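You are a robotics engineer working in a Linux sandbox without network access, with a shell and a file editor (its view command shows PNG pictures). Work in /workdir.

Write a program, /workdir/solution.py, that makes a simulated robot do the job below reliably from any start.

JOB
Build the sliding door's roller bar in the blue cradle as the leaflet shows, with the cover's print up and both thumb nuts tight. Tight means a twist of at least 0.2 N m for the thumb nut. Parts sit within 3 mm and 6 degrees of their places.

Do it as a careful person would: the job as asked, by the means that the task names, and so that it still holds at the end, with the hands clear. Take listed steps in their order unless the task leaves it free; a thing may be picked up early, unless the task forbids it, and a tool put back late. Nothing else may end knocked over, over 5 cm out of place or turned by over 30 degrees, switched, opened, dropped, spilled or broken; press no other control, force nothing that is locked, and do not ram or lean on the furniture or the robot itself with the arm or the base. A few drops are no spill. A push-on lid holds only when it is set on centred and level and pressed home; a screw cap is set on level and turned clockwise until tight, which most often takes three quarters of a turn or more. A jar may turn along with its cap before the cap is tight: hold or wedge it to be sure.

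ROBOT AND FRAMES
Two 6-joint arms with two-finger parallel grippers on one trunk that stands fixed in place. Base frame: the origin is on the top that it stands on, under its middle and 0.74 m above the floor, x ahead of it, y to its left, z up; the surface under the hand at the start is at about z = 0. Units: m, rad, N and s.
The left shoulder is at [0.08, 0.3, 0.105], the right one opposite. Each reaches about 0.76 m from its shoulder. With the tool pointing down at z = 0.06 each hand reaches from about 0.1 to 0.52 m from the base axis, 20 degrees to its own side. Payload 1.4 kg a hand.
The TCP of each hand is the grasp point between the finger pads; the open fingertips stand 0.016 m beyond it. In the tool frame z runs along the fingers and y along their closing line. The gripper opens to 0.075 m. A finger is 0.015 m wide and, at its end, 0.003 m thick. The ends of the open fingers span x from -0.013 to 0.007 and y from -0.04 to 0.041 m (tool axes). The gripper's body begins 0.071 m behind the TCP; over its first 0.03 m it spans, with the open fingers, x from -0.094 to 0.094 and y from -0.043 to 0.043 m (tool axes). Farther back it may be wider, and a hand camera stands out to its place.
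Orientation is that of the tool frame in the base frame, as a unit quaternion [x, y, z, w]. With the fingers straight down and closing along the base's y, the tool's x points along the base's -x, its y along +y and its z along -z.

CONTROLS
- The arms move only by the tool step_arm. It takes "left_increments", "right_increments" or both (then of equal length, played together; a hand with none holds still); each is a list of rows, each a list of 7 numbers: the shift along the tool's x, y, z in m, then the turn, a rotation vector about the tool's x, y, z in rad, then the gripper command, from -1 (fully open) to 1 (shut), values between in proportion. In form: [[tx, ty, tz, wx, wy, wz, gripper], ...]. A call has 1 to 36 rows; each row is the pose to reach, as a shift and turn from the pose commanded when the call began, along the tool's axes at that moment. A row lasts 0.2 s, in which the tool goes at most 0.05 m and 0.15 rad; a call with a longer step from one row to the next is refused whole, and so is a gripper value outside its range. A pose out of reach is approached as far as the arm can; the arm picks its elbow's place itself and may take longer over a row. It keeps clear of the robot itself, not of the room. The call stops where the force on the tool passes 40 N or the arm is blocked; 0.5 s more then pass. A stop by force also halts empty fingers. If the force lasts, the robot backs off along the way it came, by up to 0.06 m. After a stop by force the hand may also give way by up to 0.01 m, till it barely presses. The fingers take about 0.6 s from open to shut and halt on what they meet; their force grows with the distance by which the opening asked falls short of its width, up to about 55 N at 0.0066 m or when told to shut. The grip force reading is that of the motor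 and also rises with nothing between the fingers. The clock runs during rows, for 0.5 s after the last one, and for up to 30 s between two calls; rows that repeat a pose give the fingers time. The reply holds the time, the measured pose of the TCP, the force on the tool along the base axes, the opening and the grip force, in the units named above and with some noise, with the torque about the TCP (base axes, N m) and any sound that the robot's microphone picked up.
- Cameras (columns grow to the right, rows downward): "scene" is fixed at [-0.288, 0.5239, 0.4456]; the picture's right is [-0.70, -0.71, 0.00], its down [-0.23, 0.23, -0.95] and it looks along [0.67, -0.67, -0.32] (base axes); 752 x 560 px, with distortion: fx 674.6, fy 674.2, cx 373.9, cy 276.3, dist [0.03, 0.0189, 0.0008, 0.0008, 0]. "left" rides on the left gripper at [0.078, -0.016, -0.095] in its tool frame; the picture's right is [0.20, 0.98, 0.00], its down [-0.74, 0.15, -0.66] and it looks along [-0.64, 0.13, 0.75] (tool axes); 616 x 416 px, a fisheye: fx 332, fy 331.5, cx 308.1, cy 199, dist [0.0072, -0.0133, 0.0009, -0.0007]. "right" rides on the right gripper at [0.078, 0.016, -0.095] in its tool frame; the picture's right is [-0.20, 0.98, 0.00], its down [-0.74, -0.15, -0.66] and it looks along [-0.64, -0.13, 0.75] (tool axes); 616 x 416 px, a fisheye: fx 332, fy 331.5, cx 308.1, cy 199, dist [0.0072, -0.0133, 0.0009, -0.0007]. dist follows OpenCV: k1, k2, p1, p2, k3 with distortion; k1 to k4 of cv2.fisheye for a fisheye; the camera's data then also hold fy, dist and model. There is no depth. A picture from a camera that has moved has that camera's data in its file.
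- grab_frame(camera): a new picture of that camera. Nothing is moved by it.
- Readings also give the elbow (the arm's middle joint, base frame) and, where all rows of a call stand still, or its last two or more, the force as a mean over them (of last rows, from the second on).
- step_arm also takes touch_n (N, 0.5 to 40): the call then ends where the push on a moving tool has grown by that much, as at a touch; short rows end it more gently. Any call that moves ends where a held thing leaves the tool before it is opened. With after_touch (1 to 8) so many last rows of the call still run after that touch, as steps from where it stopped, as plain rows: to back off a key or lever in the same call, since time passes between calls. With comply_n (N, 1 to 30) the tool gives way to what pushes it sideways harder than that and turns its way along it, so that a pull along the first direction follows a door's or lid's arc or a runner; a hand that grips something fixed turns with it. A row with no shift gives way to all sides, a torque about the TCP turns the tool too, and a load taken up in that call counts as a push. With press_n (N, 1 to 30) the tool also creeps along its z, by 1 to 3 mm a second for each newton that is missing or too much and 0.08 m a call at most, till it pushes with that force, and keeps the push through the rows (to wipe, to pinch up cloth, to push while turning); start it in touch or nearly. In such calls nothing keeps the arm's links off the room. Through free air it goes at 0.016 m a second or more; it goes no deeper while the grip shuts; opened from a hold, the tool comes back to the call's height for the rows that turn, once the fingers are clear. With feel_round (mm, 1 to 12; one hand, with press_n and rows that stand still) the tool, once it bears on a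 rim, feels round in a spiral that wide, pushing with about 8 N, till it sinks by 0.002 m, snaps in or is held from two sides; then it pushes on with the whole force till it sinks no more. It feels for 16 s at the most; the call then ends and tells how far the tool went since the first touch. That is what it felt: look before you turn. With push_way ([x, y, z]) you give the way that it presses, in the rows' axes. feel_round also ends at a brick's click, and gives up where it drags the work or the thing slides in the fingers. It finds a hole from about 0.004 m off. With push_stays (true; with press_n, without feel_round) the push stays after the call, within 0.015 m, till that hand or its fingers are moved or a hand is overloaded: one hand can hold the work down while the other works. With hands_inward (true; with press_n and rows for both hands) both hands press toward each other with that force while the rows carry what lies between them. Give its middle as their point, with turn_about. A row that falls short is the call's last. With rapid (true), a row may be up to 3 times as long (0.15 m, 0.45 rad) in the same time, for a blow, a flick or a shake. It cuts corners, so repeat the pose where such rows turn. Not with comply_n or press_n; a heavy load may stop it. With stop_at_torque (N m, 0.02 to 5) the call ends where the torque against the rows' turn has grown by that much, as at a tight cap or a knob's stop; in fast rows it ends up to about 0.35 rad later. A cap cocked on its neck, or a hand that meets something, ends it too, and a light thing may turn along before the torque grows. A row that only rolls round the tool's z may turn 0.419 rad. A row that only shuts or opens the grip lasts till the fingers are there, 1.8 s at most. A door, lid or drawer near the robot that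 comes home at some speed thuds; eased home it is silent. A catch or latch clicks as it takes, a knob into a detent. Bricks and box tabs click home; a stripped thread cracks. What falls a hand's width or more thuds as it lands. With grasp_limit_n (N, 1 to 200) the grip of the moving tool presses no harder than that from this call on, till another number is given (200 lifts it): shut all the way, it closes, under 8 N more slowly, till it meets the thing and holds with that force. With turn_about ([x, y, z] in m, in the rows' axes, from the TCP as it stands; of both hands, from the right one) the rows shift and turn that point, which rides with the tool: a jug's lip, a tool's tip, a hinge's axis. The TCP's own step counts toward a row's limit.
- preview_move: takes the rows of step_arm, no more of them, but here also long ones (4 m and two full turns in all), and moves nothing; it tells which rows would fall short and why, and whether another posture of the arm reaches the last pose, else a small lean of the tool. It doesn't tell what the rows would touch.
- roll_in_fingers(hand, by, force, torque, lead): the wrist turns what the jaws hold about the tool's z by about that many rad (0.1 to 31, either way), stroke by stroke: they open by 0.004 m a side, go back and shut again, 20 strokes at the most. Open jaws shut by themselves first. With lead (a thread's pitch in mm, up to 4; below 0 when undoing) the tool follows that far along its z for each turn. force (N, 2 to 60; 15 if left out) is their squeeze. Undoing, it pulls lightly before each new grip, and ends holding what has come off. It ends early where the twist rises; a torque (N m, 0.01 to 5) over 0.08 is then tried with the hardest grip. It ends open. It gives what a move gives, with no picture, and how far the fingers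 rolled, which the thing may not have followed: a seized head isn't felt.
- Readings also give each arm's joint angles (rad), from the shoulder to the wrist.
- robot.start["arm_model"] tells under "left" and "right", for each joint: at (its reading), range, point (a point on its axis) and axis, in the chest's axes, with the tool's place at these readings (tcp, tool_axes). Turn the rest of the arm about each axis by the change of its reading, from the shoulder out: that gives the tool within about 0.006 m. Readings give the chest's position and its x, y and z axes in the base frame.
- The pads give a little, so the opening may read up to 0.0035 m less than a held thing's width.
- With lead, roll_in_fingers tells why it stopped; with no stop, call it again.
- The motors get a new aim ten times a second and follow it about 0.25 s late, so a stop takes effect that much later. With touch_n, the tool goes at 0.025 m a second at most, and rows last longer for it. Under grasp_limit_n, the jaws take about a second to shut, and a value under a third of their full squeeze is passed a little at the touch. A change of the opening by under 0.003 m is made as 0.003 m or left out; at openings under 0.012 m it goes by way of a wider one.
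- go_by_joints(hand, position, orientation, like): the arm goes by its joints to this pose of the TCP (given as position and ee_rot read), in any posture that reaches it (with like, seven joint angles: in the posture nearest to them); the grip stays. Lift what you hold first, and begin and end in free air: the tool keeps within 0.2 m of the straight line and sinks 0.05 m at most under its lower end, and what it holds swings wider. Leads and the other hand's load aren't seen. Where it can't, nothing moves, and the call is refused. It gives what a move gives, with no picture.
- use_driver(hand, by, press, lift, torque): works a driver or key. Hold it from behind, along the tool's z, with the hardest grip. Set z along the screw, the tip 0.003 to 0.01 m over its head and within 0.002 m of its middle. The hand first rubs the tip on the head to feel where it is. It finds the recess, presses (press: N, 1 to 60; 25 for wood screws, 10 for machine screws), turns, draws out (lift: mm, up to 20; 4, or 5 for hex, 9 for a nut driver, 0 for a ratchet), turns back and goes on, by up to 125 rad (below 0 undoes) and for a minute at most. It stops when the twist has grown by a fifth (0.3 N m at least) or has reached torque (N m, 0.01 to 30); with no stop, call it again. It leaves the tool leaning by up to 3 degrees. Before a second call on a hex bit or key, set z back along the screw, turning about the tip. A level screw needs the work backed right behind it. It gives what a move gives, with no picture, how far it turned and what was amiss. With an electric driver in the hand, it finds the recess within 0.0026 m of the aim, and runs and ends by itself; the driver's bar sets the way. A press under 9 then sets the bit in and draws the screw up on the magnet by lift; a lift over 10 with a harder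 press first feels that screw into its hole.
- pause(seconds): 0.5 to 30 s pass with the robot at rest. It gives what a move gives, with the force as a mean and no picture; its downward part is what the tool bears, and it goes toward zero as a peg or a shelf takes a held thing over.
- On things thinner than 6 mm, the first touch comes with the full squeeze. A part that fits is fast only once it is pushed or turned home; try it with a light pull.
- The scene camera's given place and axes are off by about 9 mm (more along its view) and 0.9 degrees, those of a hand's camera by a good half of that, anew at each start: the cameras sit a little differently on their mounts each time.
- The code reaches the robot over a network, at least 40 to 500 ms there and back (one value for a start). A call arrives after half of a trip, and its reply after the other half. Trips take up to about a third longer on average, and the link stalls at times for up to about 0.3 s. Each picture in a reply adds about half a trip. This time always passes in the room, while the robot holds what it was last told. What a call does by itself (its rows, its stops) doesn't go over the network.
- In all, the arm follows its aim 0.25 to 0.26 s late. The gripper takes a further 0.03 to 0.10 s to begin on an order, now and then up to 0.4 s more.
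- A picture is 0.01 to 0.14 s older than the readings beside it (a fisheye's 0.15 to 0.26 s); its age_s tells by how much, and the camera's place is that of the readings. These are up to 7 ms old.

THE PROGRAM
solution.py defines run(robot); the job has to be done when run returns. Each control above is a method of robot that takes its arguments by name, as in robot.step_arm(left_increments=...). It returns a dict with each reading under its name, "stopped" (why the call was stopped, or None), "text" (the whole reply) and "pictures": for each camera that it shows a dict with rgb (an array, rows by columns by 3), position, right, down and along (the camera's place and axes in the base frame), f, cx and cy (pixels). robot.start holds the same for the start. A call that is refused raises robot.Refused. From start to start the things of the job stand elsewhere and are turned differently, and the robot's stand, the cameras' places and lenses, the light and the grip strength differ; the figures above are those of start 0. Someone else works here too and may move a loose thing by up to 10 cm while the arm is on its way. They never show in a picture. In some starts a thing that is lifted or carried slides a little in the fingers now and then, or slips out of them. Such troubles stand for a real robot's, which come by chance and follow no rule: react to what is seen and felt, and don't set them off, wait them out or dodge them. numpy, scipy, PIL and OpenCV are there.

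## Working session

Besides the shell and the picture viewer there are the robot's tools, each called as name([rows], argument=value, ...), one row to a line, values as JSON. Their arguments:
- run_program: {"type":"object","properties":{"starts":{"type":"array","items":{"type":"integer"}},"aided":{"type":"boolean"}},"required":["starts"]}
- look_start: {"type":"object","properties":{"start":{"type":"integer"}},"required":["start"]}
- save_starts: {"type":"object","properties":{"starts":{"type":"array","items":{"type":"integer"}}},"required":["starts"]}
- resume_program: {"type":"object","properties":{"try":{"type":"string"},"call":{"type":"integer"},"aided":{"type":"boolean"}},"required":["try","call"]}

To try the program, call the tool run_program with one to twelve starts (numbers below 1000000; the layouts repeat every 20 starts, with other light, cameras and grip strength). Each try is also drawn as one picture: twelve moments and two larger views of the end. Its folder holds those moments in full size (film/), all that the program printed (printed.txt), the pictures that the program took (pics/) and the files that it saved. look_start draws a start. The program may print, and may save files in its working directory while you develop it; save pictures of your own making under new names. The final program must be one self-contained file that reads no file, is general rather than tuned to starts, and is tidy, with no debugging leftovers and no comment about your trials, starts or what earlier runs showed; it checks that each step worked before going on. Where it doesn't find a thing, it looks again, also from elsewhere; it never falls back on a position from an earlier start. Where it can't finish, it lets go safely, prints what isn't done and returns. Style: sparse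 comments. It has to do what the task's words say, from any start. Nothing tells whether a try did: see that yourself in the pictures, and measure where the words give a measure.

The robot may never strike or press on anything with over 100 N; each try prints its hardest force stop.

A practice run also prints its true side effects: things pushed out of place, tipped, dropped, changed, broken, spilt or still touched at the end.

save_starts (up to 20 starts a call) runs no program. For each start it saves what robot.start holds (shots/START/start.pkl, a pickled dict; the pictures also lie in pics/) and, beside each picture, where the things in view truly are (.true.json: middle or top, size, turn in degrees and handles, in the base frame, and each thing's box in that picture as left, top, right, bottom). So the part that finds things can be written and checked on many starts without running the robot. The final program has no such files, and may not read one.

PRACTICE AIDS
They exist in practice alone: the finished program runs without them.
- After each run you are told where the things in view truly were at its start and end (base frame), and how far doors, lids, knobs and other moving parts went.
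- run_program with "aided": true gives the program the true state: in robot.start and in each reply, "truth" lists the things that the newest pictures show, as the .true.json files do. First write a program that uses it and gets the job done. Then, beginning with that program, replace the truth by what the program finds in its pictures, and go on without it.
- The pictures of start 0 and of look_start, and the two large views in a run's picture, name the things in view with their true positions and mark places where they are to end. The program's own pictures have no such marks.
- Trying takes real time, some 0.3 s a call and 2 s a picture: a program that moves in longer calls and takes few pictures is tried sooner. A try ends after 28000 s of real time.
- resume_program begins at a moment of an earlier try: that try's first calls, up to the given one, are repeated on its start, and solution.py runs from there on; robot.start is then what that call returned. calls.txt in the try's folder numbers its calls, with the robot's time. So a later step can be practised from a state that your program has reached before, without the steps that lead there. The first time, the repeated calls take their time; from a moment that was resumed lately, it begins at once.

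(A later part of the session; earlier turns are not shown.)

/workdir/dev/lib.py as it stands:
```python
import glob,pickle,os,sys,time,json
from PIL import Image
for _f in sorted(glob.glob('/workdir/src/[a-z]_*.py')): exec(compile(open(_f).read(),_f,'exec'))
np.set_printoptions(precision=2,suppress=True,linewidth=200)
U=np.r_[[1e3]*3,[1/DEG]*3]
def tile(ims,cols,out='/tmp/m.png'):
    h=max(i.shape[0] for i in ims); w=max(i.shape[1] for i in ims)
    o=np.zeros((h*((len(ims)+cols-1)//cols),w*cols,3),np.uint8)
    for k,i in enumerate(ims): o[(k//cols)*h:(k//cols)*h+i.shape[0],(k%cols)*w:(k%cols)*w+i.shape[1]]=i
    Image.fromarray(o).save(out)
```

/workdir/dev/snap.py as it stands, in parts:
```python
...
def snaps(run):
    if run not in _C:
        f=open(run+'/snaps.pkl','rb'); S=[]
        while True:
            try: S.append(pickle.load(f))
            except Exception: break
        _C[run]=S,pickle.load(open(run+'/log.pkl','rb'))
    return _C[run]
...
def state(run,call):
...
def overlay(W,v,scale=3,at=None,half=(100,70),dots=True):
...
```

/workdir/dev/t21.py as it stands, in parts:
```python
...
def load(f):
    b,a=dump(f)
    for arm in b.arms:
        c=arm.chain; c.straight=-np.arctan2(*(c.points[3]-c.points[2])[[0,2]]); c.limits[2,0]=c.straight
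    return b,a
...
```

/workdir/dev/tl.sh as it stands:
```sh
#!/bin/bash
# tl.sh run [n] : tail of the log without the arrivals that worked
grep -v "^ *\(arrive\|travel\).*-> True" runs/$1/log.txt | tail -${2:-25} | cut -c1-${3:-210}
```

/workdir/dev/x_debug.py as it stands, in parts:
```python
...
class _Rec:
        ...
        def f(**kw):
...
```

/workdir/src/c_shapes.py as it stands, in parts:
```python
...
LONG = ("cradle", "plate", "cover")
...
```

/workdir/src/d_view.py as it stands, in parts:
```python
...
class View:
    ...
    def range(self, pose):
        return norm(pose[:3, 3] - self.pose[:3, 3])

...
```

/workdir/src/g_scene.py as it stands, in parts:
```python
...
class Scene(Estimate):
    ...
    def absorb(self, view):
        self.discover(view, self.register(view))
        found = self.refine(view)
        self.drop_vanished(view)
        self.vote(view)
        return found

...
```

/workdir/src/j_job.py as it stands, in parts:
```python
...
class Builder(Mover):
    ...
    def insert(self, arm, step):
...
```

run_program(starts=[40,42,43,44,45,46,50,52,53,57], aided=true)

```text
start 40: the program ran to its end; ended at 576 s after 225 calls; force stops 0; side effects: none; picture: runs/020_start40/film.png
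truly, at the start (base frame, m): axle plate middle [0.462, 0.161, 0.025], turned 23.0 degrees; flanged bush middle [0.508, -0.205, 0.008], turned 106.0 degrees; grooved wheel middle [0.365, -0.543, 0.006], turned -167.0 degrees; flanged bush middle [0.191, -0.089, 0.008], turned -120.0 degrees; grooved wheel middle [0.301, -0.465, 0.006], turned 160.0 degrees; flanged bush middle [0.491, -0.152, 0.008], turned -21.0 degrees; grooved wheel middle [0.244, -0.164, 0.006], turned -9.0 degrees; flanged bush middle [0.158, -0.021, 0.008], turned -129.0 degrees; grooved wheel middle [0.14, -0.348, 0.006], turned 32.0 degrees; spacer sleeve middle [0.285, 0.104, 0.008], turned 63.0 degrees; end buffer middle [0.217, 0.191, 0.008], turned 30.0 degrees; spacer sleeve middle [0.266, 0.022, 0.008], turned 147.0 degrees; end buffer middle [0.398, 0.21, 0.008], turned -3.0 degrees; track guide middle [0.243, -0.622, 0.008], turned 15.0 degrees; cover plate middle [0.476, -0.42, 0.016], turned -81.0 degrees; thumb nut middle [0.435, -0.199, 0.007], turned 170.0 degrees
truly, at the end (base frame, m): axle plate middle [0.33, -0.2, 0.042], turned -90.0 degrees; flanged bush middle [0.32, -0.245, 0.036], turned 107.0 degrees; grooved wheel middle [0.319, -0.244, 0.036], turned -105.0 degrees; flanged bush middle [0.32, -0.095, 0.036], turned -135.0 degrees; grooved wheel middle [0.32, -0.155, 0.036], turned -139.0 degrees; flanged bush middle [0.32, -0.305, 0.036], turned -35.0 degrees; grooved wheel middle [0.321, -0.095, 0.036], turned -7.0 degrees; flanged bush middle [0.32, -0.155, 0.036], turned -158.0 degrees; grooved wheel middle [0.14, -0.348, 0.006], turned 32.0 degrees; spacer sleeve middle [0.266, 0.022, 0.008], turned 147.0 degrees; end buffer middle [0.398, 0.21, 0.008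], turned -3.0 degrees; track guide middle [0.243, -0.622, 0.008], turned 15.0 degrees; cover plate middle [0.476, -0.42, 0.016], turned -81.0 degrees; thumb nut middle [0.435, -0.199, 0.007], turned 170.0 degrees; thumb nut middle [0.279, -0.521, 0.007], turned 91.0 degrees; plate rest middle [0.476, -0.42, 0.007], turned -81.0 degrees
Not done: wheel, spacer, spacer, guide, buffer, buffer, cover, nut, nut
calls 225 pics 69 sim 575 cpu 31

start 42: the program ran to its end; ended at 1461 s after 575 calls; force stops 0; side effects: none; picture: runs/020_start42/film.png
truly, at the start (base frame, m): axle plate middle [0.334, 0.41, 0.018], turned 45.0 degrees; flanged bush middle [0.602, 0.297, 0.008], turned 13.0 degrees; grooved wheel middle [0.384, -0.418, 0.006], turned -29.0 degrees; flanged bush middle [0.073, 0.455, 0.008], turned -72.0 degrees; grooved wheel middle [0.402, -0.253, 0.006], turned -40.0 degrees; flanged bush middle [0.429, 0.08, 0.008], turned 8.0 degrees; grooved wheel middle [0.229, -0.049, 0.006], turned -75.0 degrees; flanged bush middle [0.486, 0.093, 0.008], turned -50.0 degrees; grooved wheel middle [0.172, -0.326, 0.006], turned 76.0 degrees; end buffer middle [0.079, 0.056, 0.008], turned -135.0 degrees; spacer sleeve middle [0.19, 0.243, 0.008], turned 95.0 degrees; end buffer middle [0.298, 0.442, 0.008], turned -135.0 degrees; track guide middle [0.379, -0.172, 0.008], turned 13.0 degrees; cover plate middle [0.485, -0.15, 0.016], turned -87.0 degrees; thumb nut middle [0.212, 0.079, 0.007], turned -22.0 degrees; thumb nut middle [0.307, -0.291, 0.007], turned 13.0 degrees
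truly, at the end (base frame, m): axle plate middle [0.33, 0.05, 0.042], turned -90.0 degrees; flanged bush middle [0.319, 0.005, 0.036], turned -41.0 degrees; grooved wheel middle [0.32, 0.096, 0.036], turned 46.0 degrees; grooved wheel middle [0.319, 0.005, 0.036], turned -42.0 degrees; grooved wheel middle [0.32, 0.155, 0.036], turned -31.0 degrees; grooved wheel middle [0.319, -0.054, 0.036], turned 179.0 degrees; end buffer middle [0.332, 0.192, 0.036], turned 90.0 degrees; track guide middle [0.321, 0.05, 0.036], turned -90.0 degrees; cover plate middle [0.329, 0.05, 0.046], turned -90.0 degrees; thumb nut middle [0.343, 0.125, 0.055], turned -38.0 degrees; plate rest middle [0.454, 0.242, 0.007], turned -91.0 degrees; plate rest middle [0.484, -0.15, 0.007], turned -87.0 degrees
calls 575 pics 140 sim 1461 cpu 54

start 43: the program ran to its end; ended at 472 s after 185 calls; force stops 0; side effects: none; picture: runs/020_start43/film.png
truly, at the start (base frame, m): axle plate middle [0.397, 0.214, 0.029], turned 74.0 degrees; flanged bush middle [0.355, 0.093, 0.008], turned -144.0 degrees; grooved wheel middle [0.318, -0.53, 0.006], turned -26.0 degrees; flanged bush middle [0.245, 0.169, 0.008], turned -80.0 degrees; flanged bush middle [0.5, 0.144, 0.008], turned -68.0 degrees; grooved wheel middle [0.415, -0.556, 0.006], turned -61.0 degrees; flanged bush middle [0.394, -0.186, 0.008], turned 110.0 degrees; grooved wheel middle [0.129, -0.439, 0.006], turned -45.0 degrees; end buffer middle [0.249, -0.183, 0.008], turned -58.0 degrees; spacer sleeve middle [0.178, 0.222, 0.008], turned 156.0 degrees; end buffer middle [0.528, -0.139, 0.008], turned -172.0 degrees; track guide middle [0.094, -0.149, 0.008], turned -154.0 degrees; cover plate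 middle [0.494, -0.38, 0.016], turned -91.0 degrees; thumb nut middle [0.436, -0.139, 0.007], turned 41.0 degrees; thumb nut middle [0.286, -0.436, 0.007], turned 34.0 degrees; plate rest middle [0.494, -0.38, 0.007], turned -91.0 degrees
truly, at the end (base frame, m): axle plate middle [0.368, 0.217, 0.018], turned 66.0 degrees; flanged bush middle [0.355, 0.093, 0.008], turned -144.0 degrees; grooved wheel middle [0.318, -0.53, 0.006], turned -26.0 degrees; flanged bush middle [0.245, 0.169, 0.008], turned -80.0 degrees; grooved wheel middle [0.175, -0.145, 0.006], turned -134.0 degrees; flanged bush middle [0.5, 0.144, 0.008], turned -68.0 degrees; grooved wheel middle [0.415, -0.556, 0.006], turned -61.0 degrees; flanged bush middle [0.394, -0.186, 0.008], turned 110.0 degrees; grooved wheel middle [0.129, -0.439, 0.006], turned -45.0 degrees; end buffer middle [0.249, -0.183, 0.008], turned -58.0 degrees; spacer sleeve middle [0.178, 0.222, 0.008], turned 156.0 degrees; track guide middle [0.094, -0.149, 0.008], turned -154.0 degrees; cover plate middle [0.494, -0.38, 0.016], turned -91.0 degrees; thumb nut middle [0.436, -0.139, 0.007], turned 41.0 degrees; thumb nut middle [0.286, -0.436, 0.007], turned 34.0 degrees; plate rest middle [0.494, -0.38, 0.007], turned -91.0 degrees
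Not done: plate, bush, bush, bush, bush, wheel, wheel, wheel, wheel, spacer, spacer, guide, buffer, buffer, cover, nut, nut
calls 185 pics 79 sim 472 cpu 57

start 44: the program ran to its end; ended at 1481 s after 552 calls; force stops 0; side effects: none; picture: runs/020_start44/film.png
truly, at the start (base frame, m): axle plate middle [0.413, -0.131, 0.029], turned 82.0 degrees; flanged bush middle [0.085, 0.15, 0.008], turned -162.0 degrees; grooved wheel middle [0.407, -0.482, 0.006], turned -34.0 degrees; flanged bush middle [0.07, -0.039, 0.008], turned 16.0 degrees; grooved wheel middle [0.345, -0.357, 0.006], turned -126.0 degrees; flanged bush middle [0.263, -0.221, 0.008], turned 50.0 degrees; grooved wheel middle [0.343, -0.25, 0.006], turned 31.0 degrees; flanged bush middle [0.141, -0.007, 0.008], turned 20.0 degrees; grooved wheel middle [0.594, -0.269, 0.006], turned -7.0 degrees; spacer sleeve middle [0.404, 0.205, 0.008], turned -50.0 degrees; end buffer middle [0.192, 0.043, 0.008], turned 3.0 degrees; spacer sleeve middle [0.149, 0.17, 0.008], turned 27.0 degrees; end buffer middle [0.154, -0.127, 0.008], turned -147.0 degrees; track guide middle [0.684, -0.41, 0.008], turned 73.0 degrees; cover plate middle [0.643, -0.205, 0.016], turned -45.0 degrees; thumb nut middle [0.685, -0.152, 0.007], turned -50.0 degrees
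truly, at the end (base frame, m): axle plate middle [0.41, -0.155, 0.042], turned -45.0 degrees; grooved wheel middle [0.433, -0.194, 0.036], turned 12.0 degrees; grooved wheel middle [0.328, -0.087, 0.036], turned -110.0 degrees; grooved wheel middle [0.371, -0.13, 0.036], turned 32.0 degrees; grooved wheel middle [0.477, -0.236, 0.036], turned 10.0 degrees; end buffer middle [0.51, -0.255, 0.036], turned -45.0 degrees; end buffer middle [0.31, -0.054, 0.036], turned 135.0 degrees; track guide middle [0.404, -0.161, 0.036], turned -45.0 degrees; cover plate middle [0.409, -0.155, 0.046], turned -45.0 degrees; thumb nut middle [0.471, -0.2, 0.061], turned -32.0 degrees; thumb nut middle [0.366, -0.093, 0.055], turned 179.0 degrees; plate rest middle [0.361, 0.078, 0.007], turned -45.0 degrees
Not done: nut
calls 552 pics 151 sim 1481 cpu 80

start 45: the program ran to its end; ended at 1824 s after 642 calls; force stops 0; side effects: none; picture: runs/020_start45/film.png
truly, at the start (base frame, m): axle plate middle [0.412, 0.184, 0.022], turned 145.0 degrees; flanged bush middle [0.451, -0.049, 0.008], turned 9.0 degrees; grooved wheel middle [0.3, -0.354, 0.006], turned -118.0 degrees; flanged bush middle [0.191, -0.03, 0.008], turned 165.0 degrees; grooved wheel middle [0.15, -0.107, 0.006], turned 79.0 degrees; flanged bush middle [0.392, 0.395, 0.008], turned 166.0 degrees; grooved wheel middle [0.241, -0.206, 0.006], turned -94.0 degrees; grooved wheel middle [0.265, -0.434, 0.006], turned -158.0 degrees; spacer sleeve middle [0.204, 0.058, 0.008], turned 120.0 degrees; end buffer middle [0.095, 0.134, 0.008], turned -91.0 degrees; spacer sleeve middle [0.166, 0.34, 0.008], turned -40.0 degrees; end buffer middle [0.215, 0.151, 0.008], turned 159.0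 degrees; track guide middle [0.251, -0.092, 0.008], turned 149.0 degrees; cover plate middle [0.48, -0.232, 0.016], turned -102.0 degrees; thumb nut middle [0.392, -0.256, 0.007], turned 34.0 degrees; thumb nut middle [0.372, -0.406, 0.007], turned 42.0 degrees
truly, at the end (base frame, m): axle plate middle [0.33, -0.05, 0.042], turned -90.0 degrees; flanged bush middle [0.32, -0.095, 0.036], turned 26.0 degrees; grooved wheel middle [0.32, -0.004, 0.036], turned -56.0 degrees; grooved wheel middle [0.319, -0.155, 0.036], turned 139.0 degrees; flanged bush middle [0.32, -0.004, 0.036], turned 108.0 degrees; grooved wheel middle [0.321, 0.055, 0.036], turned -77.0 degrees; grooved wheel middle [0.32, -0.094, 0.036], turned -97.0 degrees; end buffer middle [0.329, -0.191, 0.036], turned 90.0 degrees; track guide middle [0.321, -0.049, 0.036], turned -90.0 degrees; cover plate middle [0.329, -0.049, 0.046], turned -91.0 degrees; thumb nut middle [0.343, 0.025, 0.055], turned 3.0 degrees; thumb nut middle [0.341, -0.125, 0.055], turned 66.0 degrees; plate rest middle [0.48, -0.232, 0.007], turned -102.0 degrees; plate rest middle [0.46, 0.15, 0.007], turned -90.0 degrees
calls 642 pics 172 sim 1824 cpu 69

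start 46: the program ran to its end; ended at 1101 s after 559 calls; force stops 0; side effects: none; picture: runs/020_start46/film.png
truly, at the start (base frame, m): axle plate middle [0.212, 0.131, 0.031], turned 178.0 degrees; flanged bush middle [0.523, -0.148, 0.008], turned 28.0 degrees; grooved wheel middle [0.202, -0.541, 0.006], turned 135.0 degrees; flanged bush middle [0.613, 0.004, 0.008], turned -64.0 degrees; grooved wheel middle [0.139, -0.401, 0.006], turned 80.0 degrees; flanged bush middle [0.249, -0.022, 0.008], turned 75.0 degrees; grooved wheel middle [0.352, -0.523, 0.006], turned 6.0 degrees; flanged bush middle [0.506, 0.147, 0.008], turned 31.0 degrees; grooved wheel middle [0.18, -0.331, 0.006], turned -157.0 degrees; spacer sleeve middle [0.483, 0.095, 0.008], turned -100.0 degrees; end buffer middle [0.446, -0.229, 0.008], turned -104.0 degrees; spacer sleeve middle [0.254, -0.116, 0.008], turned -38.0 degrees; track guide middle [0.236, -0.167, 0.008], turned 172.0 degrees; cover plate middle [0.48, -0.42, 0.016], turned -98.0 degrees; thumb nut middle [0.393, -0.367, 0.007], turned -149.0 degrees; thumb nut middle [0.294, -0.468, 0.007], turned -4.0 degrees
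truly, at the end (base frame, m): axle plate middle [0.33, -0.259, 0.044], turned -90.0 degrees; flanged bush middle [0.426, -0.207, 0.008], turned -91.0 degrees; grooved wheel middle [0.202, -0.541, 0.006], turned 135.0 degrees; grooved wheel middle [0.139, -0.401, 0.006], turned 80.0 degrees; flanged bush middle [0.441, -0.113, 0.008], turned 5.0 degrees; grooved wheel middle [0.352, -0.523, 0.006], turned 6.0 degrees; flanged bush middle [0.248, -0.225, 0.008], turned -12.0 degrees; grooved wheel middle [0.18, -0.331, 0.006], turned -157.0 degrees; spacer sleeve middle [0.483, 0.095, 0.008], turned -100.0 degrees; end buffer middle [0.446, -0.23, 0.008], turned -101.0 degrees; spacer sleeve middle [0.254, -0.116, 0.008], turned -38.0 degrees; track guide middle [0.236, -0.167, 0.008], turned 172.0 degrees; cover plate middle [0.48, -0.42, 0.016], turned -98.0 degrees; thumb nut middle [0.393, -0.367, 0.007], turned -149.0 degrees; thumb nut middle [0.294, -0.468, 0.007], turned -4.0 degrees; plate rest middle [0.48, -0.42, 0.007], turned -98.0 degrees
Not done: bush, bush, bush, wheel, wheel, wheel, wheel, spacer, spacer, guide, buffer, buffer, cover, nut, nut
calls 559 pics 170 sim 1101 cpu 66

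start 50: the program ran to its end; ended at 1511 s after 560 calls; force stops 0; side effects: none; picture: runs/020_start50/film.png
truly, at the start (base frame, m): axle plate middle [0.347, 0.535, 0.029], turned -118.0 degrees; flanged bush middle [0.148, 0.284, 0.008], turned 55.0 degrees; grooved wheel middle [0.141, -0.166, 0.006], turned -39.0 degrees; grooved wheel middle [0.185, -0.298, 0.006], turned -77.0 degrees; flanged bush middle [0.167, 0.121, 0.008], turned -39.0 degrees; grooved wheel middle [0.325, -0.215, 0.006], turned -34.0 degrees; flanged bush middle [0.26, 0.392, 0.008], turned 47.0 degrees; grooved wheel middle [0.225, -0.12, 0.006], turned -133.0 degrees; end buffer middle [0.253, 0.535, 0.008], turned -104.0 degrees; spacer sleeve middle [0.21, 0.394, 0.008], turned -80.0 degrees; end buffer middle [0.383, 0.597, 0.008], turned -121.0 degrees; track guide middle [0.244, 0.253, 0.008], turned 151.0 degrees; cover plate middle [0.46, -0.081, 0.016], turned -93.0 degrees; thumb nut middle [0.101, 0.013, 0.007], turned -140.0 degrees; thumb nut middle [0.219, 0.073, 0.007], turned -4.0 degrees; plate rest middle [0.451, 0.395, 0.007], turned -89.0 degrees
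truly, at the end (base frame, m): axle plate middle [0.33, 0.15, 0.042], turned -90.0 degrees; grooved wheel middle [0.32, 0.195, 0.036], turned 21.0 degrees; grooved wheel middle [0.32, 0.045, 0.036], turned 13.0 degrees; grooved wheel middle [0.32, 0.105, 0.036], turned -3.0 degrees; grooved wheel middle [0.321, 0.254, 0.036], turned -73.0 degrees; end buffer middle [0.332, 0.291, 0.036], turned -90.0 degrees; track guide middle [0.321, 0.149, 0.036], turned -90.0 degrees; cover plate middle [0.329, 0.15, 0.046], turned -90.0 degrees; thumb nut middle [0.342, 0.074, 0.055], turned 138.0 degrees; thumb nut middle [0.343, 0.224, 0.055], turned 40.0 degrees; plate rest middle [0.451, 0.395, 0.007], turned -89.0 degrees
calls 560 pics 143 sim 1511 cpu 55

start 52: the program ran to its end; ended at 391 s after 179 calls; force stops 0; side effects: none; picture: runs/020_start52/film.png
truly, at the start (base frame, m): axle plate middle [0.233, 0.106, 0.024], turned 31.0 degrees; flanged bush middle [0.271, 0.377, 0.008], turned -49.0 degrees; grooved wheel middle [0.251, -0.142, 0.006], turned 129.0 degrees; flanged bush middle [0.183, 0.537, 0.008], turned 93.0 degrees; grooved wheel middle [0.352, -0.077, 0.006], turned -168.0 degrees; flanged bush middle [0.271, 0.534, 0.008], turned 170.0 degrees; grooved wheel middle [0.388, 0.007, 0.006], turned -152.0 degrees; flanged bush middle [0.129, 0.32, 0.008], turned -174.0 degrees; grooved wheel middle [0.177, -0.042, 0.006], turned -180.0 degrees; spacer sleeve middle [0.364, 0.515, 0.008], turned -1.0 degrees; end buffer middle [0.395, 0.455, 0.008], turned -166.0 degrees; spacer sleeve middle [0.192, 0.235, 0.008], turned -167.0 degrees; end buffer middle [0.239, 0.294, 0.008], turned 70.0 degrees; track guide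 middle [0.392, -0.236, 0.008], turned -167.0 degrees; cover plate middle [0.46, -0.05, 0.016], turned -90.0 degrees; thumb nut middle [0.19, -0.148, 0.007], turned 82.0 degrees
truly, at the end (base frame, m): axle plate middle [0.329, 0.149, 0.042], turned -90.0 degrees; flanged bush middle [0.32, 0.254, 0.036], turned -34.0 degrees; grooved wheel middle [0.251, -0.142, 0.006], turned 129.0 degrees; flanged bush middle [0.319, 0.105, 0.036], turned -10.0 degrees; grooved wheel middle [0.352, -0.077, 0.006], turned -168.0 degrees; flanged bush middle [0.32, 0.195, 0.036], turned 95.0 degrees; grooved wheel middle [0.388, 0.007, 0.006], turned -152.0 degrees; flanged bush middle [0.129, 0.32, 0.008], turned -174.0 degrees; grooved wheel middle [0.177, -0.042, 0.006], turned -180.0 degrees; spacer sleeve middle [0.364, 0.515, 0.008], turned -1.0 degrees; end buffer middle [0.395, 0.455, 0.008], turned -166.0 degrees; spacer sleeve middle [0.192, 0.235, 0.008], turned -167.0 degrees; end buffer middle [0.239, 0.294, 0.008], turned 70.0 degrees; track guide middle [0.392, -0.236, 0.008], turned -167.0 degrees; cover plate middle [0.46, -0.05, 0.016], turned -90.0 degrees; thumb nut middle [0.19, -0.148, 0.007], turned 82.0 degrees
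Not done: bush, wheel, wheel, wheel, wheel, spacer, spacer, guide, buffer, buffer, cover, nut, nut
calls 179 pics 70 sim 390 cpu 34

start 53: the program ran to its end; ended at 1441 s after 563 calls; force stops 0; side effects: none; picture: runs/020_start53/film.png
truly, at the start (base frame, m): axle plate middle [0.212, 0.171, 0.018], turned -103.0 degrees; flanged bush middle [0.422, 0.24, 0.008], turned -121.0 degrees; grooved wheel middle [0.351, -0.462, 0.006], turned 106.0 degrees; flanged bush middle [0.256, -0.158, 0.008], turned -80.0 degrees; grooved wheel middle [0.16, -0.306, 0.006], turned 55.0 degrees; grooved wheel middle [0.311, -0.544, 0.006], turned 64.0 degrees; flanged bush middle [0.429, -0.061, 0.008], turned -95.0 degrees; grooved wheel middle [0.236, -0.253, 0.006], turned -115.0 degrees; spacer sleeve middle [0.417, 0.401, 0.008], turned 11.0 degrees; spacer sleeve middle [0.341, 0.156, 0.008], turned -156.0 degrees; end buffer middle [0.23, 0.077, 0.008], turned 161.0 degrees; track guide middle [0.507, -0.095, 0.008], turned 165.0 degrees; cover plate middle [0.426, -0.29, 0.016], turned -87.0 degrees; thumb nut middle [0.23, -0.319, 0.007], turned -26.0 degrees; thumb nut middle [0.5, -0.245, 0.007], turned -173.0 degrees; plate rest middle [0.426, -0.29, 0.007], turned -87.0 degrees
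truly, at the end (base frame, m): axle plate middle [0.33, -0.1, 0.042], turned -90.0 degrees; flanged bush middle [0.319, -0.205, 0.036], turned 149.0 degrees; grooved wheel middle [0.32, -0.055, 0.036], turned 180.0 degrees; flanged bush middle [0.32, 0.005, 0.036], turned -35.0 degrees; grooved wheel middle [0.319, -0.205, 0.036], turned 54.0 degrees; flanged bush middle [0.32, -0.055, 0.036], turned -177.0 degrees; grooved wheel middle [0.319, -0.145, 0.036], turned 138.0 degrees; flanged bush middle [0.319, -0.145, 0.036], turned -57.0 degrees; grooved wheel middle [0.32, 0.005, 0.036], turned -101.0 degrees; spacer sleeve middle [0.341, -0.175, 0.036], turned 160.0 degrees; end buffer middle [0.331, 0.042, 0.036], turned 90.0 degrees; spacer sleeve middle [0.342, -0.025, 0.036], turned -175.0 degrees; end buffer middle [0.329, -0.243, 0.036], turned -90.0 degrees; track guide middle [0.32, -0.1, 0.036], turned -90.0 degrees; cover plate middle [0.33, -0.1, 0.046], turned -90.0 degrees; thumb nut middle [0.343, -0.025, 0.055], turned -15.0 degrees
calls 563 pics 145 sim 1441 cpu 59

start 57: the program ran to its end; ended at 254 s after 102 calls; force stops 0; side effects: none; picture: runs/020_start57/film.png
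truly, at the start (base frame, m): axle plate middle [0.668, 0.528, 0.018], turned -22.0 degrees; flanged bush middle [0.631, 0.329, 0.008], turned -130.0 degrees; grooved wheel middle [0.3, 0.177, 0.006], turned -121.0 degrees; flanged bush middle [0.501, 0.168, 0.008], turned -135.0 degrees; grooved wheel middle [0.035, 0.114, 0.006], turned -8.0 degrees; flanged bush middle [0.362, 0.323, 0.008], turned 56.0 degrees; grooved wheel middle [0.233, 0.127, 0.006], turned 140.0 degrees; flanged bush middle [0.481, 0.408, 0.008], turned -54.0 degrees; grooved wheel middle [0.265, 0.271, 0.006], turned 117.0 degrees; spacer sleeve middle [0.558, 0.382, 0.008], turned 150.0 degrees; end buffer middle [0.523, 0.482, 0.008], turned -135.0 degrees; spacer sleeve middle [0.43, 0.412, 0.008], turned 126.0 degrees; end buffer middle [0.354, 0.452, 0.008], turned -161.0 degrees; track guide middle [0.415, 0.301, 0.008], turned 108.0 degrees; cover plate middle [0.335, -0.036, 0.016], turned -153.0 degrees; thumb nut middle [0.474, 0.1, 0.007], turned 148.0 degrees
truly, at the end (base frame, m): axle plate middle [0.668, 0.528, 0.018], turned -22.0 degrees; flanged bush middle [0.631, 0.329, 0.008], turned -130.0 degrees; grooved wheel middle [0.3, 0.177, 0.006], turned -121.0 degrees; flanged bush middle [0.501, 0.168, 0.008], turned -135.0 degrees; grooved wheel middle [0.035, 0.114, 0.006], turned -8.0 degrees; flanged bush middle [0.362, 0.323, 0.008], turned 56.0 degrees; grooved wheel middle [0.233, 0.127, 0.006], turned 140.0 degrees; flanged bush middle [0.481, 0.408, 0.008], turned -54.0 degrees; grooved wheel middle [0.265, 0.271, 0.006], turned 117.0 degrees; spacer sleeve middle [0.558, 0.382, 0.008], turned 150.0 degrees; end buffer middle [0.523, 0.482, 0.008], turned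 -135.0 degrees; spacer sleeve middle [0.43, 0.412, 0.008], turned 126.0 degrees; end buffer middle [0.354, 0.452, 0.008], turned -161.0 degrees; track guide middle [0.415, 0.301, 0.008], turned 108.0 degrees; cover plate middle [0.335, -0.036, 0.016], turned -153.0 degrees; thumb nut middle [0.474, 0.1, 0.007], turned 148.0 degrees
Not done: plate, bush, bush, bush, bush, wheel, wheel, wheel, wheel, spacer, spacer, guide, buffer, buffer, cover, nut, nut
calls 102 pics 48 sim 254 cpu 43
```

```bash
cd /workdir
cat > dev/br.sh <<'E'
#!/bin/bash
# br.sh run [from] [n]: brief log (no looks, no working arrivals)
grep -v "^ *\(arrive\|travel\).*-> True\|^ *-> \(True\|None\) $" runs/$1/log.txt | grep -v "^ *look [LR] .*[]0-9]$" | sed 's/^ *//; s/  */ /g; s/\[ /[/g; s/ -> / >/; s/stopped in row//; s/the force on the tool changed by as much.*/touch/; s/step_arm//' | tail -n ${2:-+1} | head -${3:-40} | cut -c1-${4:-150}
E
chmod +x dev/br.sh; echo 43; dev/br.sh 020_start43 +2 46 125; echo; echo 46;  dev/br.sh 020_start46 +2 30 125
```

```text
43
[97 #49] fit plate@[0 0]
plan plate@[0 0] >(8.13 plate[410 211 12] L 5 T[407 209 35] None) pitch 25 width 4
plan plate@[0 0] >(8.03 plate[410 212 12] L 5 T[407 210 35] None) pitch 25 width 4
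[106 #52] grasp (8.03 plate[410 212 12] L 5 T[407 210 35] None)
-> plate(held) width 3.6
[113 #55] insert L plate@[0 0]
#56  {} F [-0.5, 1.0, -0.5] T 0.0 w 0.0 |  7 (left hand): the held thing left the tool; the commanded pose is now the measure
arrive L T[340 -147 67] afar=True >False miss [64.7 344. 19.4 -61.6 -5.2 -145.9]
-> False 
[116 #56] put_aside L
[116 #56] set_down L T[275 75 0]
plan plate@[0 0] >(8.12 plate[383 218 -4] L 5 T[381 214 19] None) pitch 25 width 4
plan plate@[0 0] >(8.13 plate[378 215 2] L 5 T[378 211 25] None) pitch 25 width 4
plan plate@[0 0] >(8.13 plate[379 215 2] L 5 T[378 212 25] None) pitch 25 width 4
plan plate@[0 0] >(8.13 plate[379 215 2] L 5 T[379 211 25] None) pitch 25 width 4
plan plate@[0 0] >(8.16 plate[379 215 2] L 5 T[378 212 25] None) pitch 25 width 4
plan plate@[0 0] >(8.12 plate[379 216 2] L 5 T[379 212 25] None) pitch 25 width 4
plan plate@[0 0] >(8.12 plate[379 215 2] L 5 T[378 212 25] None) pitch 25 width 4
plan plate@[0 0] >(8.13 plate[380 216 2] L 5 T[379 212 25] None) pitch 25 width 4
plan plate@[0 0] >(8.11 plate[380 216 2] L 5 T[379 212 25] None) pitch 25 width 4
plan plate@[0 0] >(8.13 plate[380 216 2] L 5 T[380 212 25] None) pitch 25 width 4
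plan plate@[0 0] >(8.13 plate[380 216 2] L 5 T[380 212 26] None) pitch 25 width 4
plan plate@[0 0] >(8.13 plate[380 216 3] L 5 T[380 212 26] None) pitch 25 width 4
-> False 

46
[101 #49] fit plate@[0 0]
plan plate@[0 0] >(5.81 plate[215 130 14] R 1 T[215 130 36] None) pitch -10 width 4
plan plate@[0 0] >(5.71 plate[215 130 14] R 1 T[215 130 36] None) pitch -10 width 4
[119 #53] grasp (5.71 plate[215 130 14] R 1 T[215 130 36] None)
-> plate(held) width 3.7
[125 #56] insert R plate@[0 0]
refound [6.7 0.2 -2.8 0.5 2.3 0.1] 1
hover [0.4 -0.8 7.5 -0.2 -0.4 0. ]
down [-0.5 -0.5 5.1 0.1 0.1 0.1]
refound [-0.1 0.2 3.7 0.4 -0.7 0.3] 0.935
looked [-0.8 -0.5 1.6 -0.3 -0.6 -0.1]
released [0.1 -0.5 0.4 -0.2 -0.4 -0.3] 1
[155 #68] fit bush@[-105 -10]
plan bush@[-105 -10] >(1.18 bush[251 -24 0] R 2 T[251 -24 20] None) pitch 0 width 14
plan bush@[-105 -10] >(0.944 bush[251 -24 0] R 2 T[251 -23 20] None) pitch 0 width 14
[165 #71] grasp (0.944 bush[251 -24 0] R 2 T[251 -23 20] None)
-> bush(held) width 13.0
[173 #74] insert R bush@[-105 -10]
hover [0.2 -0.1 24. 0.4 -0.5 0. ]
#79  {'touch_n': 12} F [-0.4, -0.8, 2.3] T 0.03 w 0.013 |  12 (right hand): touch
down [-0.5 0.7 21.2 -0.4 -0.4 -0. ]
looked [-0.5 0.6 21.3 0.1 -0.8 0. ]
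hover [-0.1 0.4 24. 0.2 -0.4 0. ]
#86  {'touch_n': 12} F [0.0, 0.4, 3.3] T 0.01 w 0.013 |  11 (right hand): touch
down [-0.1 -0.7 20.9 0.1 -0.1 0. ]
looked [0.1 -0. 21.1 0.2 -0.3 0. ]
hover [0.3 -1. 24.4 0.4 -0.1 0. ]
#93  {'touch_n': 12} F [0.6, -1.2, 2.0] T 0.03 w 0.013 |  12 (right hand): touch
down [-0.7 0.6 21. -0.9 -0. -0. ]
looked [-0.6 -0.3 21. -0.8 0. 0. ]
```

```bash
cd /workdir && sed -n '17,40p' runs/020_start46/log.txt | sed 's/^ *//; s/  */ /g' | cut -c1-150; sed -n '30,42p' runs/020_start43/log.txt | sed 's/^ *//; s/  */ /g'| cut -c1-150; cat > dev/tr.py <<'E'
"""tr.py run word from to : truth of things with that word, at pictures"""
import sys,pickle,numpy as np
L=pickle.load(open('/workdir/runs/'+sys.argv[1]+'/log.pkl','rb')); last=None
for i in range(int(sys.argv[3]),min(int(sys.argv[4])+1,len(L))):
    n,k,d=L[i]
    r=[(*(np.array(t['centre'])*1e3).round().astype(int).tolist(),int(t['yaw']),t['tilt']) for t in d.get('truth') or [] if sys.argv[2] in t['name']]
    if n=='grab_frame' and r and r!=last: print(i,*r); last=r
E
python3 dev/tr.py 020_start46 "axle plate" 50 100; python3 dev/tr.py 020_start43 "axle plate" 50 100; rm -f /tmp/m.png; python3 - <<'E'
import sys; sys.path.insert(0,'/workdir/dev')
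from snap import *
ims=[]
for run,c in (('runs/020_start46',60),('runs/020_start46',68),('runs/020_start43',[s[0] for s in snaps('runs/020_start43')[0] if s[0]>75][0]),('runs/020_start43',[s[0] for s in snaps('runs/020_start43')[0] if s[0]>120][0])):
    W,v=state(run,c); f=W.absorb(v); ims.append(overlay(W,v,1)); print(c)
tile(ims,2)
E
```

```text
plan plate@[0 0] -> (5.81 plate[215 130 14] R 1 T[215 130 36] None) pitch -10 width 4
travel L [-0.87, -0.26, 1.99, 1.41, 1.57, -0.0] -> True 
arrive R T[215 130 71] afar=True -> True miss [ 0. -0.4 -2.7 -0.3 -0.5 -0. ]
look R -> {plate:1.00 bush:0.89} #53 jump [ 0.2 -0.1 0.8 -0.1 0.1 -0. ]
plan plate@[0 0] -> (5.71 plate[215 130 14] R 1 T[215 130 36] None) pitch -10 width 4
[119 #53] grasp (5.71 plate[215 130 14] R 1 T[215 130 36] None)
arrive R T[215 130 36] 0.018 -> True miss [0.2 0.6 1.8 0.4 0.3 0.2]
-> plate(held) width 3.7
[125 #56] insert R plate@[0 0]
arrive R T[ 328 -256 68] afar=True -> True miss [-2. -2.2 -5.4 0.9 -1.2 0. ]
look R -> {plate:0.89 cradle:1.00 guide:0.98} #59 jump [-0.5 -0. -0. 0. -0. -0. ] slid [ 0.3 -0.1 -1.7 -0. -1.9 0.2]
refound [ 6.7 0.2 -2.8 0.5 2.3 0.1] 1
arrive R T[ 327 -262 51] -> True miss [-0.7 -0.4 0.4 0.2 -0. 0.1]
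look R -> {plate:0.80 cradle:1.00 buffer:0.98} #61 jump [ 0.2 -0. -0. 0. 0. -0.1] slid [-0.1 0. -0.1 -0.1 -0.4 0. ]
hover [ 0.4 -0.8 7.5 -0.2 -0.4 0. ]
down [-0.5 -0.5 5.1 0.1 0.1 0.1]
look R -> {plate:0.64 cradle:1.00 buffer:0.98} #64 jump [ 0.4 -0.4 0.2 0.1 0.1 0. ] slid [ 0.2 0. 0.5 -0.1 -0.1 0. ]
refound [-0.1 0.2 3.7 0.4 -0.7 0.3] 0.935
looked [-0.8 -0.5 1.6 -0.3 -0.6 -0.1]
look R -> {plate:1.00 cradle:1.00 guide:0.94} #68 jump [-0.5 0.3 -0. -0.1 -0.1 0. ]
released [ 0.1 -0.5 0.4 -0.2 -0.4 -0.3] 1
-> True 
-> True 
[155 #68] fit bush@[-105 -10]
[116 #56] set_down L T[275 75 0]
arrive L T[277 79 44] afar=True -> True miss [ 0. 1.4 0. 0.1 0.4 -0.4]
-> None 
-> None 
travel L [-0.87, -0.26, 1.99, 1.41, 1.57, -0.0] -> True 
travel R [0.87, -0.2, 1.73, 1.35, 1.57, -0.0] -> True 
look R -> {cradle:1.00 buffer:0.88 cover:1.00} #63 jump [-0.3 1.6 -0.7 -0.1 -0.1 -0.2]
travel R [0.87, -0.21, 1.96, 1.44, 1.57, -0.0] -> True 
look R -> {cradle:0.99 wheel:1.00 guide:0.94} #65 jump [-0.5 0.5 0.2 -0.1 -0.1 0.1]
travel R [1.22, 0.43, 1.15, 1.07, 1.57, -0.0] -> True 
look R -> {bush:1.00 spacer:1.00 bush:1.00} #67 jump [ 1.2 -1. 1.1 0.2 0.3 -0.1] new ['bush[365 91 0]']
travel R [1.22, 0.2, 1.26, 1.29, 1.57, -0.0] -> True 
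look R -> {cradle:0.94 spacer:1.00} #69 jump [-0.3 0.3 -0.1 -0. -0.1 0. ]
53 (212, 131, 31, 178, 5)
59 (328, -253, 57, -90, 1)
61 (329, -257, 46, -90, 1)
64 (329, -256, 44, -90, 1)
52 (397, 214, 29, 74, 8)
63 (368, 217, 18, 66, 0)Traceback (most recent call last):
  File "<stdin>", line 5, in <module>
  File "/workdir/dev/snap.py", line 16, in state
    S,L=snaps(run); c,side,k,b=[s for s in S if s[0]==call][-1]; d=pickle.loads(b)
                               ~~~~~~~~~~~~~~~~~~~~~~~~~~~~^^^^
IndexError: list index out of range
```

```bash
cd /workdir && rm -f /tmp/m.png; python3 - <<'E'
import sys; sys.path.insert(0,'/workdir/dev')
from snap import *
ims=[]
def at(run,c): return [s[0] for s in snaps(run)[0] if s[0]>=c][0]
for run,c in (('runs/020_start46',61),('runs/020_start46',68),('runs/020_start43',100),('runs/020_start43',160)):
    c=at(run,c); W,v=state(run,c); f=W.absorb(v); ims.append(overlay(W,v,2)[::1,::1]); print(c,[(t.kind,round(x,2)) for t,x in f.items() if t.kind in LONG])
tile([cv2.resize(i,None,fx=.62,fy=.62,interpolation=cv2.INTER_AREA) for i in ims],2)
E
grep -n "look\|arrive" runs/020_start43/log.txt | tail -9 | sed 's/  */ /g' | cut -c1-140
```

```text
61 [('cradle', np.float64(1.0)), ('cover', np.float64(0.93)), ('plate', np.float64(0.8))]
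68 [('cradle', np.float64(1.0)), ('cover', np.float64(1.0)), ('plate', np.float64(1.0))]
100 [('plate', np.float64(0.4))]
161 [('cradle', np.float64(1.0)), ('cover', np.float64(0.97))]
153: look L -> {spacer:1.00 bush:1.00 cradle:0.97} #170 jump [ 0.2 -0.1 0. 0. 0.1 0.2]
155: look R -> {cradle:1.00 cover:0.97 bush:0.94} #172 jump [ 0. 0.1 -0. -0. 0. 0. ]
157: look L -> {spacer:1.00 spacer:1.00 bush:0.94} #174 jump [ 0.1 0.5 0.1 -0.1 0. -0.3]
160: arrive L T[380 212 61] afar=True -> True miss [ 0.6 -0.6 0.1 0. 0.4 -0. ]
161: look L -> {plate:0.46 bush:1.00 bush:1.00} #177 jump [ 0.7 -0.3 -0.2 0.1 0. 0.2]
163: look L -> {bush:0.81 cradle:0.93} #179 jump [ 0.2 -0. -0.2 0. 0. -0.1]
165: look L -> {spacer:1.00 bush:1.00 cradle:0.94} #181 jump [-0.1 -0.1 -0. 0.1 -0. -0. ]
167: arrive L T[380 212 61] afar=True -> True miss [ 0. 1. 0.2 -0.1 -0.1 -0.1]
168: look L -> {plate:0.04 bush:1.00 bush:0.97} #183 jump [ 0.2 0. 0.2 -0. -0. 0.2]
```

View /tmp/m.png

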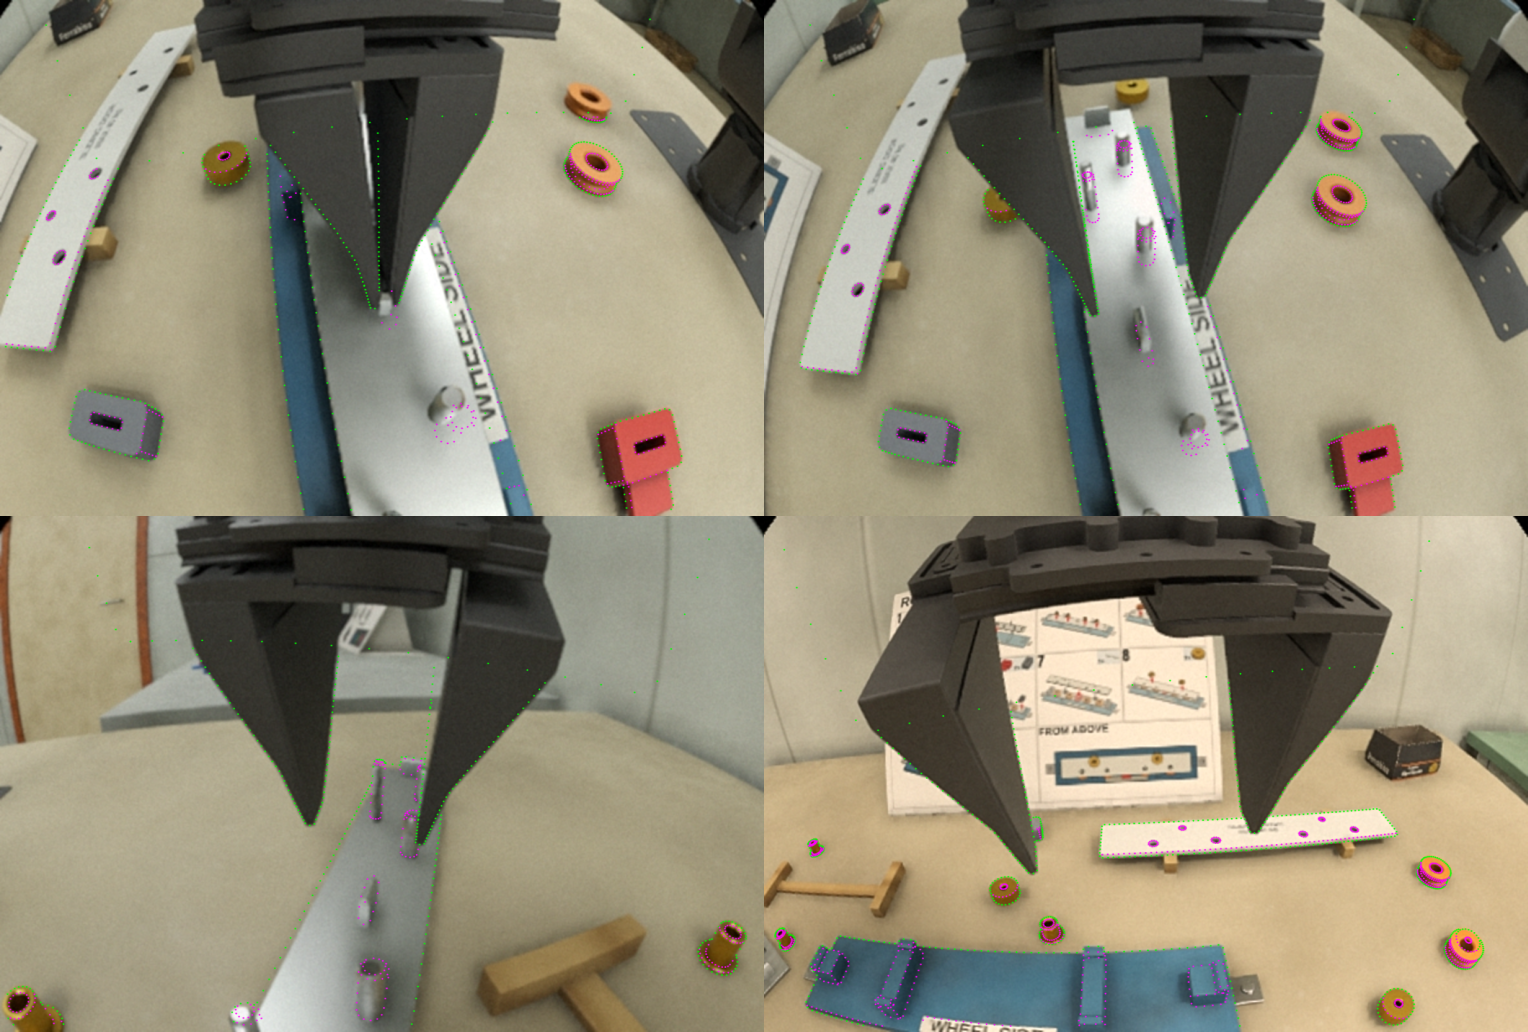

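```bash
cd /workdir && grep -c "left the tool" runs/020*/log.txt | tr '\n' ' '; echo; grep -H "refound" runs/020*/log.txt | grep -v start46 | sed 's/  */ /g; s/runs.020_start//; s/.log.txt//' | cut -c1-70 | head -30; echo 44; dev/tl.sh 020_start44 12 150 | sed 's/  */ /g'; echo 45; grep -n "put_aside\|released\|tight \|^\[" runs/020_start45/log.txt | sed 's/  */ /g' | awk '/fit/{printf "\n%s",$0;next}{printf " |%s",$0}' | sed 's/[0-9]*: *//g' | cut -c1-170
```

```text
runs/020_start40/log.txt:0 runs/020_start42/log.txt:0 runs/020_start43/log.txt:1 runs/020_start44/log.txt:0 runs/020_start45/log.txt:0 runs/020_start46/log.txt:0 runs/020_start50/log.txt:0 runs/020_start52/log.txt:0 runs/020_start53/log.txt:0 runs/020_start57/log.txt:0 
42: refound [-1.9 -0.1 1.2 -0.5 0.1 -0.2] 1
44: refound [ 0.9 0.4 0.4 0.2 -0.1 -0.1] 1
45: refound [ 0.6 0.1 2.1 -0.1 -1.2 0.1] 0.972
50: refound [-4.4 0.3 0.3 0.7 -3. 0. ] 1
44
 look R -> {nut:0.91 cover:1.00 plate:0.48} #541 jump [ 0.2 1.1 -0.1 -0.1 0. -0.6] slid [ 0.2 0. -0.1 -0.1 -0. 0. ]
 look R -> {nut:1.00 cover:0.94 plate:0.27} #543 jump [-0.1 -0. -0.3 -0. -0. 0. ] slid [ 0. 0. -0.1 -0. -0.1 0. ]
 hover [-0.3 -0.3 10. -0.3 -0.3 -0. ]
 down [-0.3 -0.1 -0.1 0.1 -0.2 0. ]
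 look R -> {nut:1.00 cover:0.99 plate:0.31} #546 jump [-0.1 -0.1 -0.2 -0. -0. -0. ] slid [ 0.1 0. -0.1 -0. 0.1 -0. ]
 looked [-0.2 0. 0.2 0. -0.1 0. ]
 look R -> {cover:0.97 plate:0.23 cradle:0.95} #550 jump [ 0.4 -0.3 0.4 0.1 0.1 0.1]
 released [-0. 0. 0.1 0.2 -0.1 0. ] 0.967
 -> True 
 [1472 #550] tighten nut[ 482 -192 54] nut@[75 12]
 -> False 
 -> False 
45
 |[0 #0] survey 
[114 #48] fit plate@[0 0] |released [-0. -0.3 0.2 0.6 -0.1 0. ] 0.879
[184 #73] fit bush@[-105 -10] |released [-0.2 0.1 0.3 -0.5 -0.2 -0. ] 1
[223 #89] fit bush@[-45 -10] |released [-0. -0.1 -0.1 -0.6 0.8 0. ] 0.966
[267 #106] fit bush@[ 45 -10] |released [-0.2 0.2 -0.4 -0.1 1.1 0. ] 0.964
[320 #125] fit bush@[105 -10] |released [-0. 0. -0.3 0. 0.3 0. ] 1
[367 #143] fit wheel@[-105 -10] |released [-0.3 -0.2 -0.3 0.3 -0.2 0. ] 1
[409 #160] fit wheel@[-45 -10] |released [ 0.1 0.6 0.8 -0.1 0.1 0. ] 1
[454 #178] fit wheel@[ 45 -10] |released [ 0.1 0.1 0.5 0.1 0. -0. ] 1
[496 #194] fit wheel@[105 -10] |released [-0.6 0.3 -0.3 -0.6 0.1 0. ] 1
[581 #227] fit spacer@[-75 12] |released [-0.1 -0. 0.2 -0.3 -0.6 -0. ] 1
[622 #243] fit spacer@[75 12] |released [ 0.1 -0.2 -0.2 0.5 1.4 -0. ] 1
[808 #312] fit guide@[0 0] |released [-0.5 0. -0.3 0.1 -0.2 0.2] 1
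[863 #332] fit buffer@[-142 0] |released [ 0.4 0.3 -0.2 -0.2 0.4 0.3] 0.979
[903 #348] fit buffer@[142 0] |[922 #354] put_aside L |released [-0.2 -0. 0.1 -0.4 0.4 -0.3] 0.938
[1004 #383] fit cover@[0 0] |released [0. 0.2 0.3 0.9 0. 0.2] 0.989
[1043 #399] fit nut@[-75 12] |released [ 0.2 -0.3 0.1 0. 0.1 0. ] 0.933 |tight [ 0.5 -0.2 -5.5 -0. 0. 0. ]
[1440 #517] fit nut@[75 12] |released [ 0. -0.6 0.4 0.5 0.2 -0. ] 0.967 |tight [ 0.2 -0.6 -5. 0.3 -0.1 0. ]
```

```bash
cd /workdir && for s in 40 52 57; do echo $s; dev/br.sh 020_start$s 7 7 130; done
```

```text
40
plan wheel@[105 -10] >(16.9 wheel[134 -349 0] R 1 T[135 -351 18] None) pitch -10 width 36
[557 #217] grasp (16.9 wheel[134 -349 0] R 1 T[135 -351 18] None)
#218  {} F [1.4, 0.4, 1.8] T -0.07 w 0.0488 | right hand out of reach, approached as far as the arm can: row 2 (row 2: the arm wou
arrive R T[135 -351 18] 0.018 >False miss [-1.7 1.8 29.8 0. 0.5 -0.3]
-> None width 48.8
plan wheel@[105 -10] >(20.3 wheel[134 -349 0] R 0 T[135 -353 19] None) pitch -20 width 36
-> False 
52
plan bush@[105 -10] >(inf bush[120 315 0] L 0 T[124 315 21] None) pitch -20 width 14
plan bush@[105 -10] >(inf bush[120 315 0] L 0 T[124 315 21] None) pitch -20 width 14
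plan bush@[105 -10] >(inf bush[120 315 0] L 0 T[124 315 21] None) pitch -20 width 14
plan bush@[105 -10] >(inf bush[120 315 0] L 0 T[124 315 21] None) pitch -20 width 14
plan bush@[105 -10] >(inf bush[120 315 0] L 0 T[124 315 21] None) pitch -20 width 14
plan bush@[105 -10] >(inf bush[120 315 0] L 0 T[124 315 21] None) pitch -20 width 14
-> False 
57
plan plate@[0 0] >(inf plate[681 531 -1] L 0 T[684 530 22] None) pitch -20 width 4
plan plate@[0 0] >(inf plate[680 531 0] L 0 T[684 530 22] None) pitch -20 width 4
plan plate@[0 0] >(inf plate[680 531 -1] L 0 T[684 530 22] None) pitch -20 width 4
plan plate@[0 0] >(inf plate[680 531 0] L 0 T[684 530 22] None) pitch -20 width 4
plan plate@[0 0] >(inf plate[680 531 0] L 0 T[684 529 22] None) pitch -20 width 4
plan plate@[0 0] >(inf plate[680 531 0] L 0 T[684 530 22] None) pitch -20 width 4
-> False 
```

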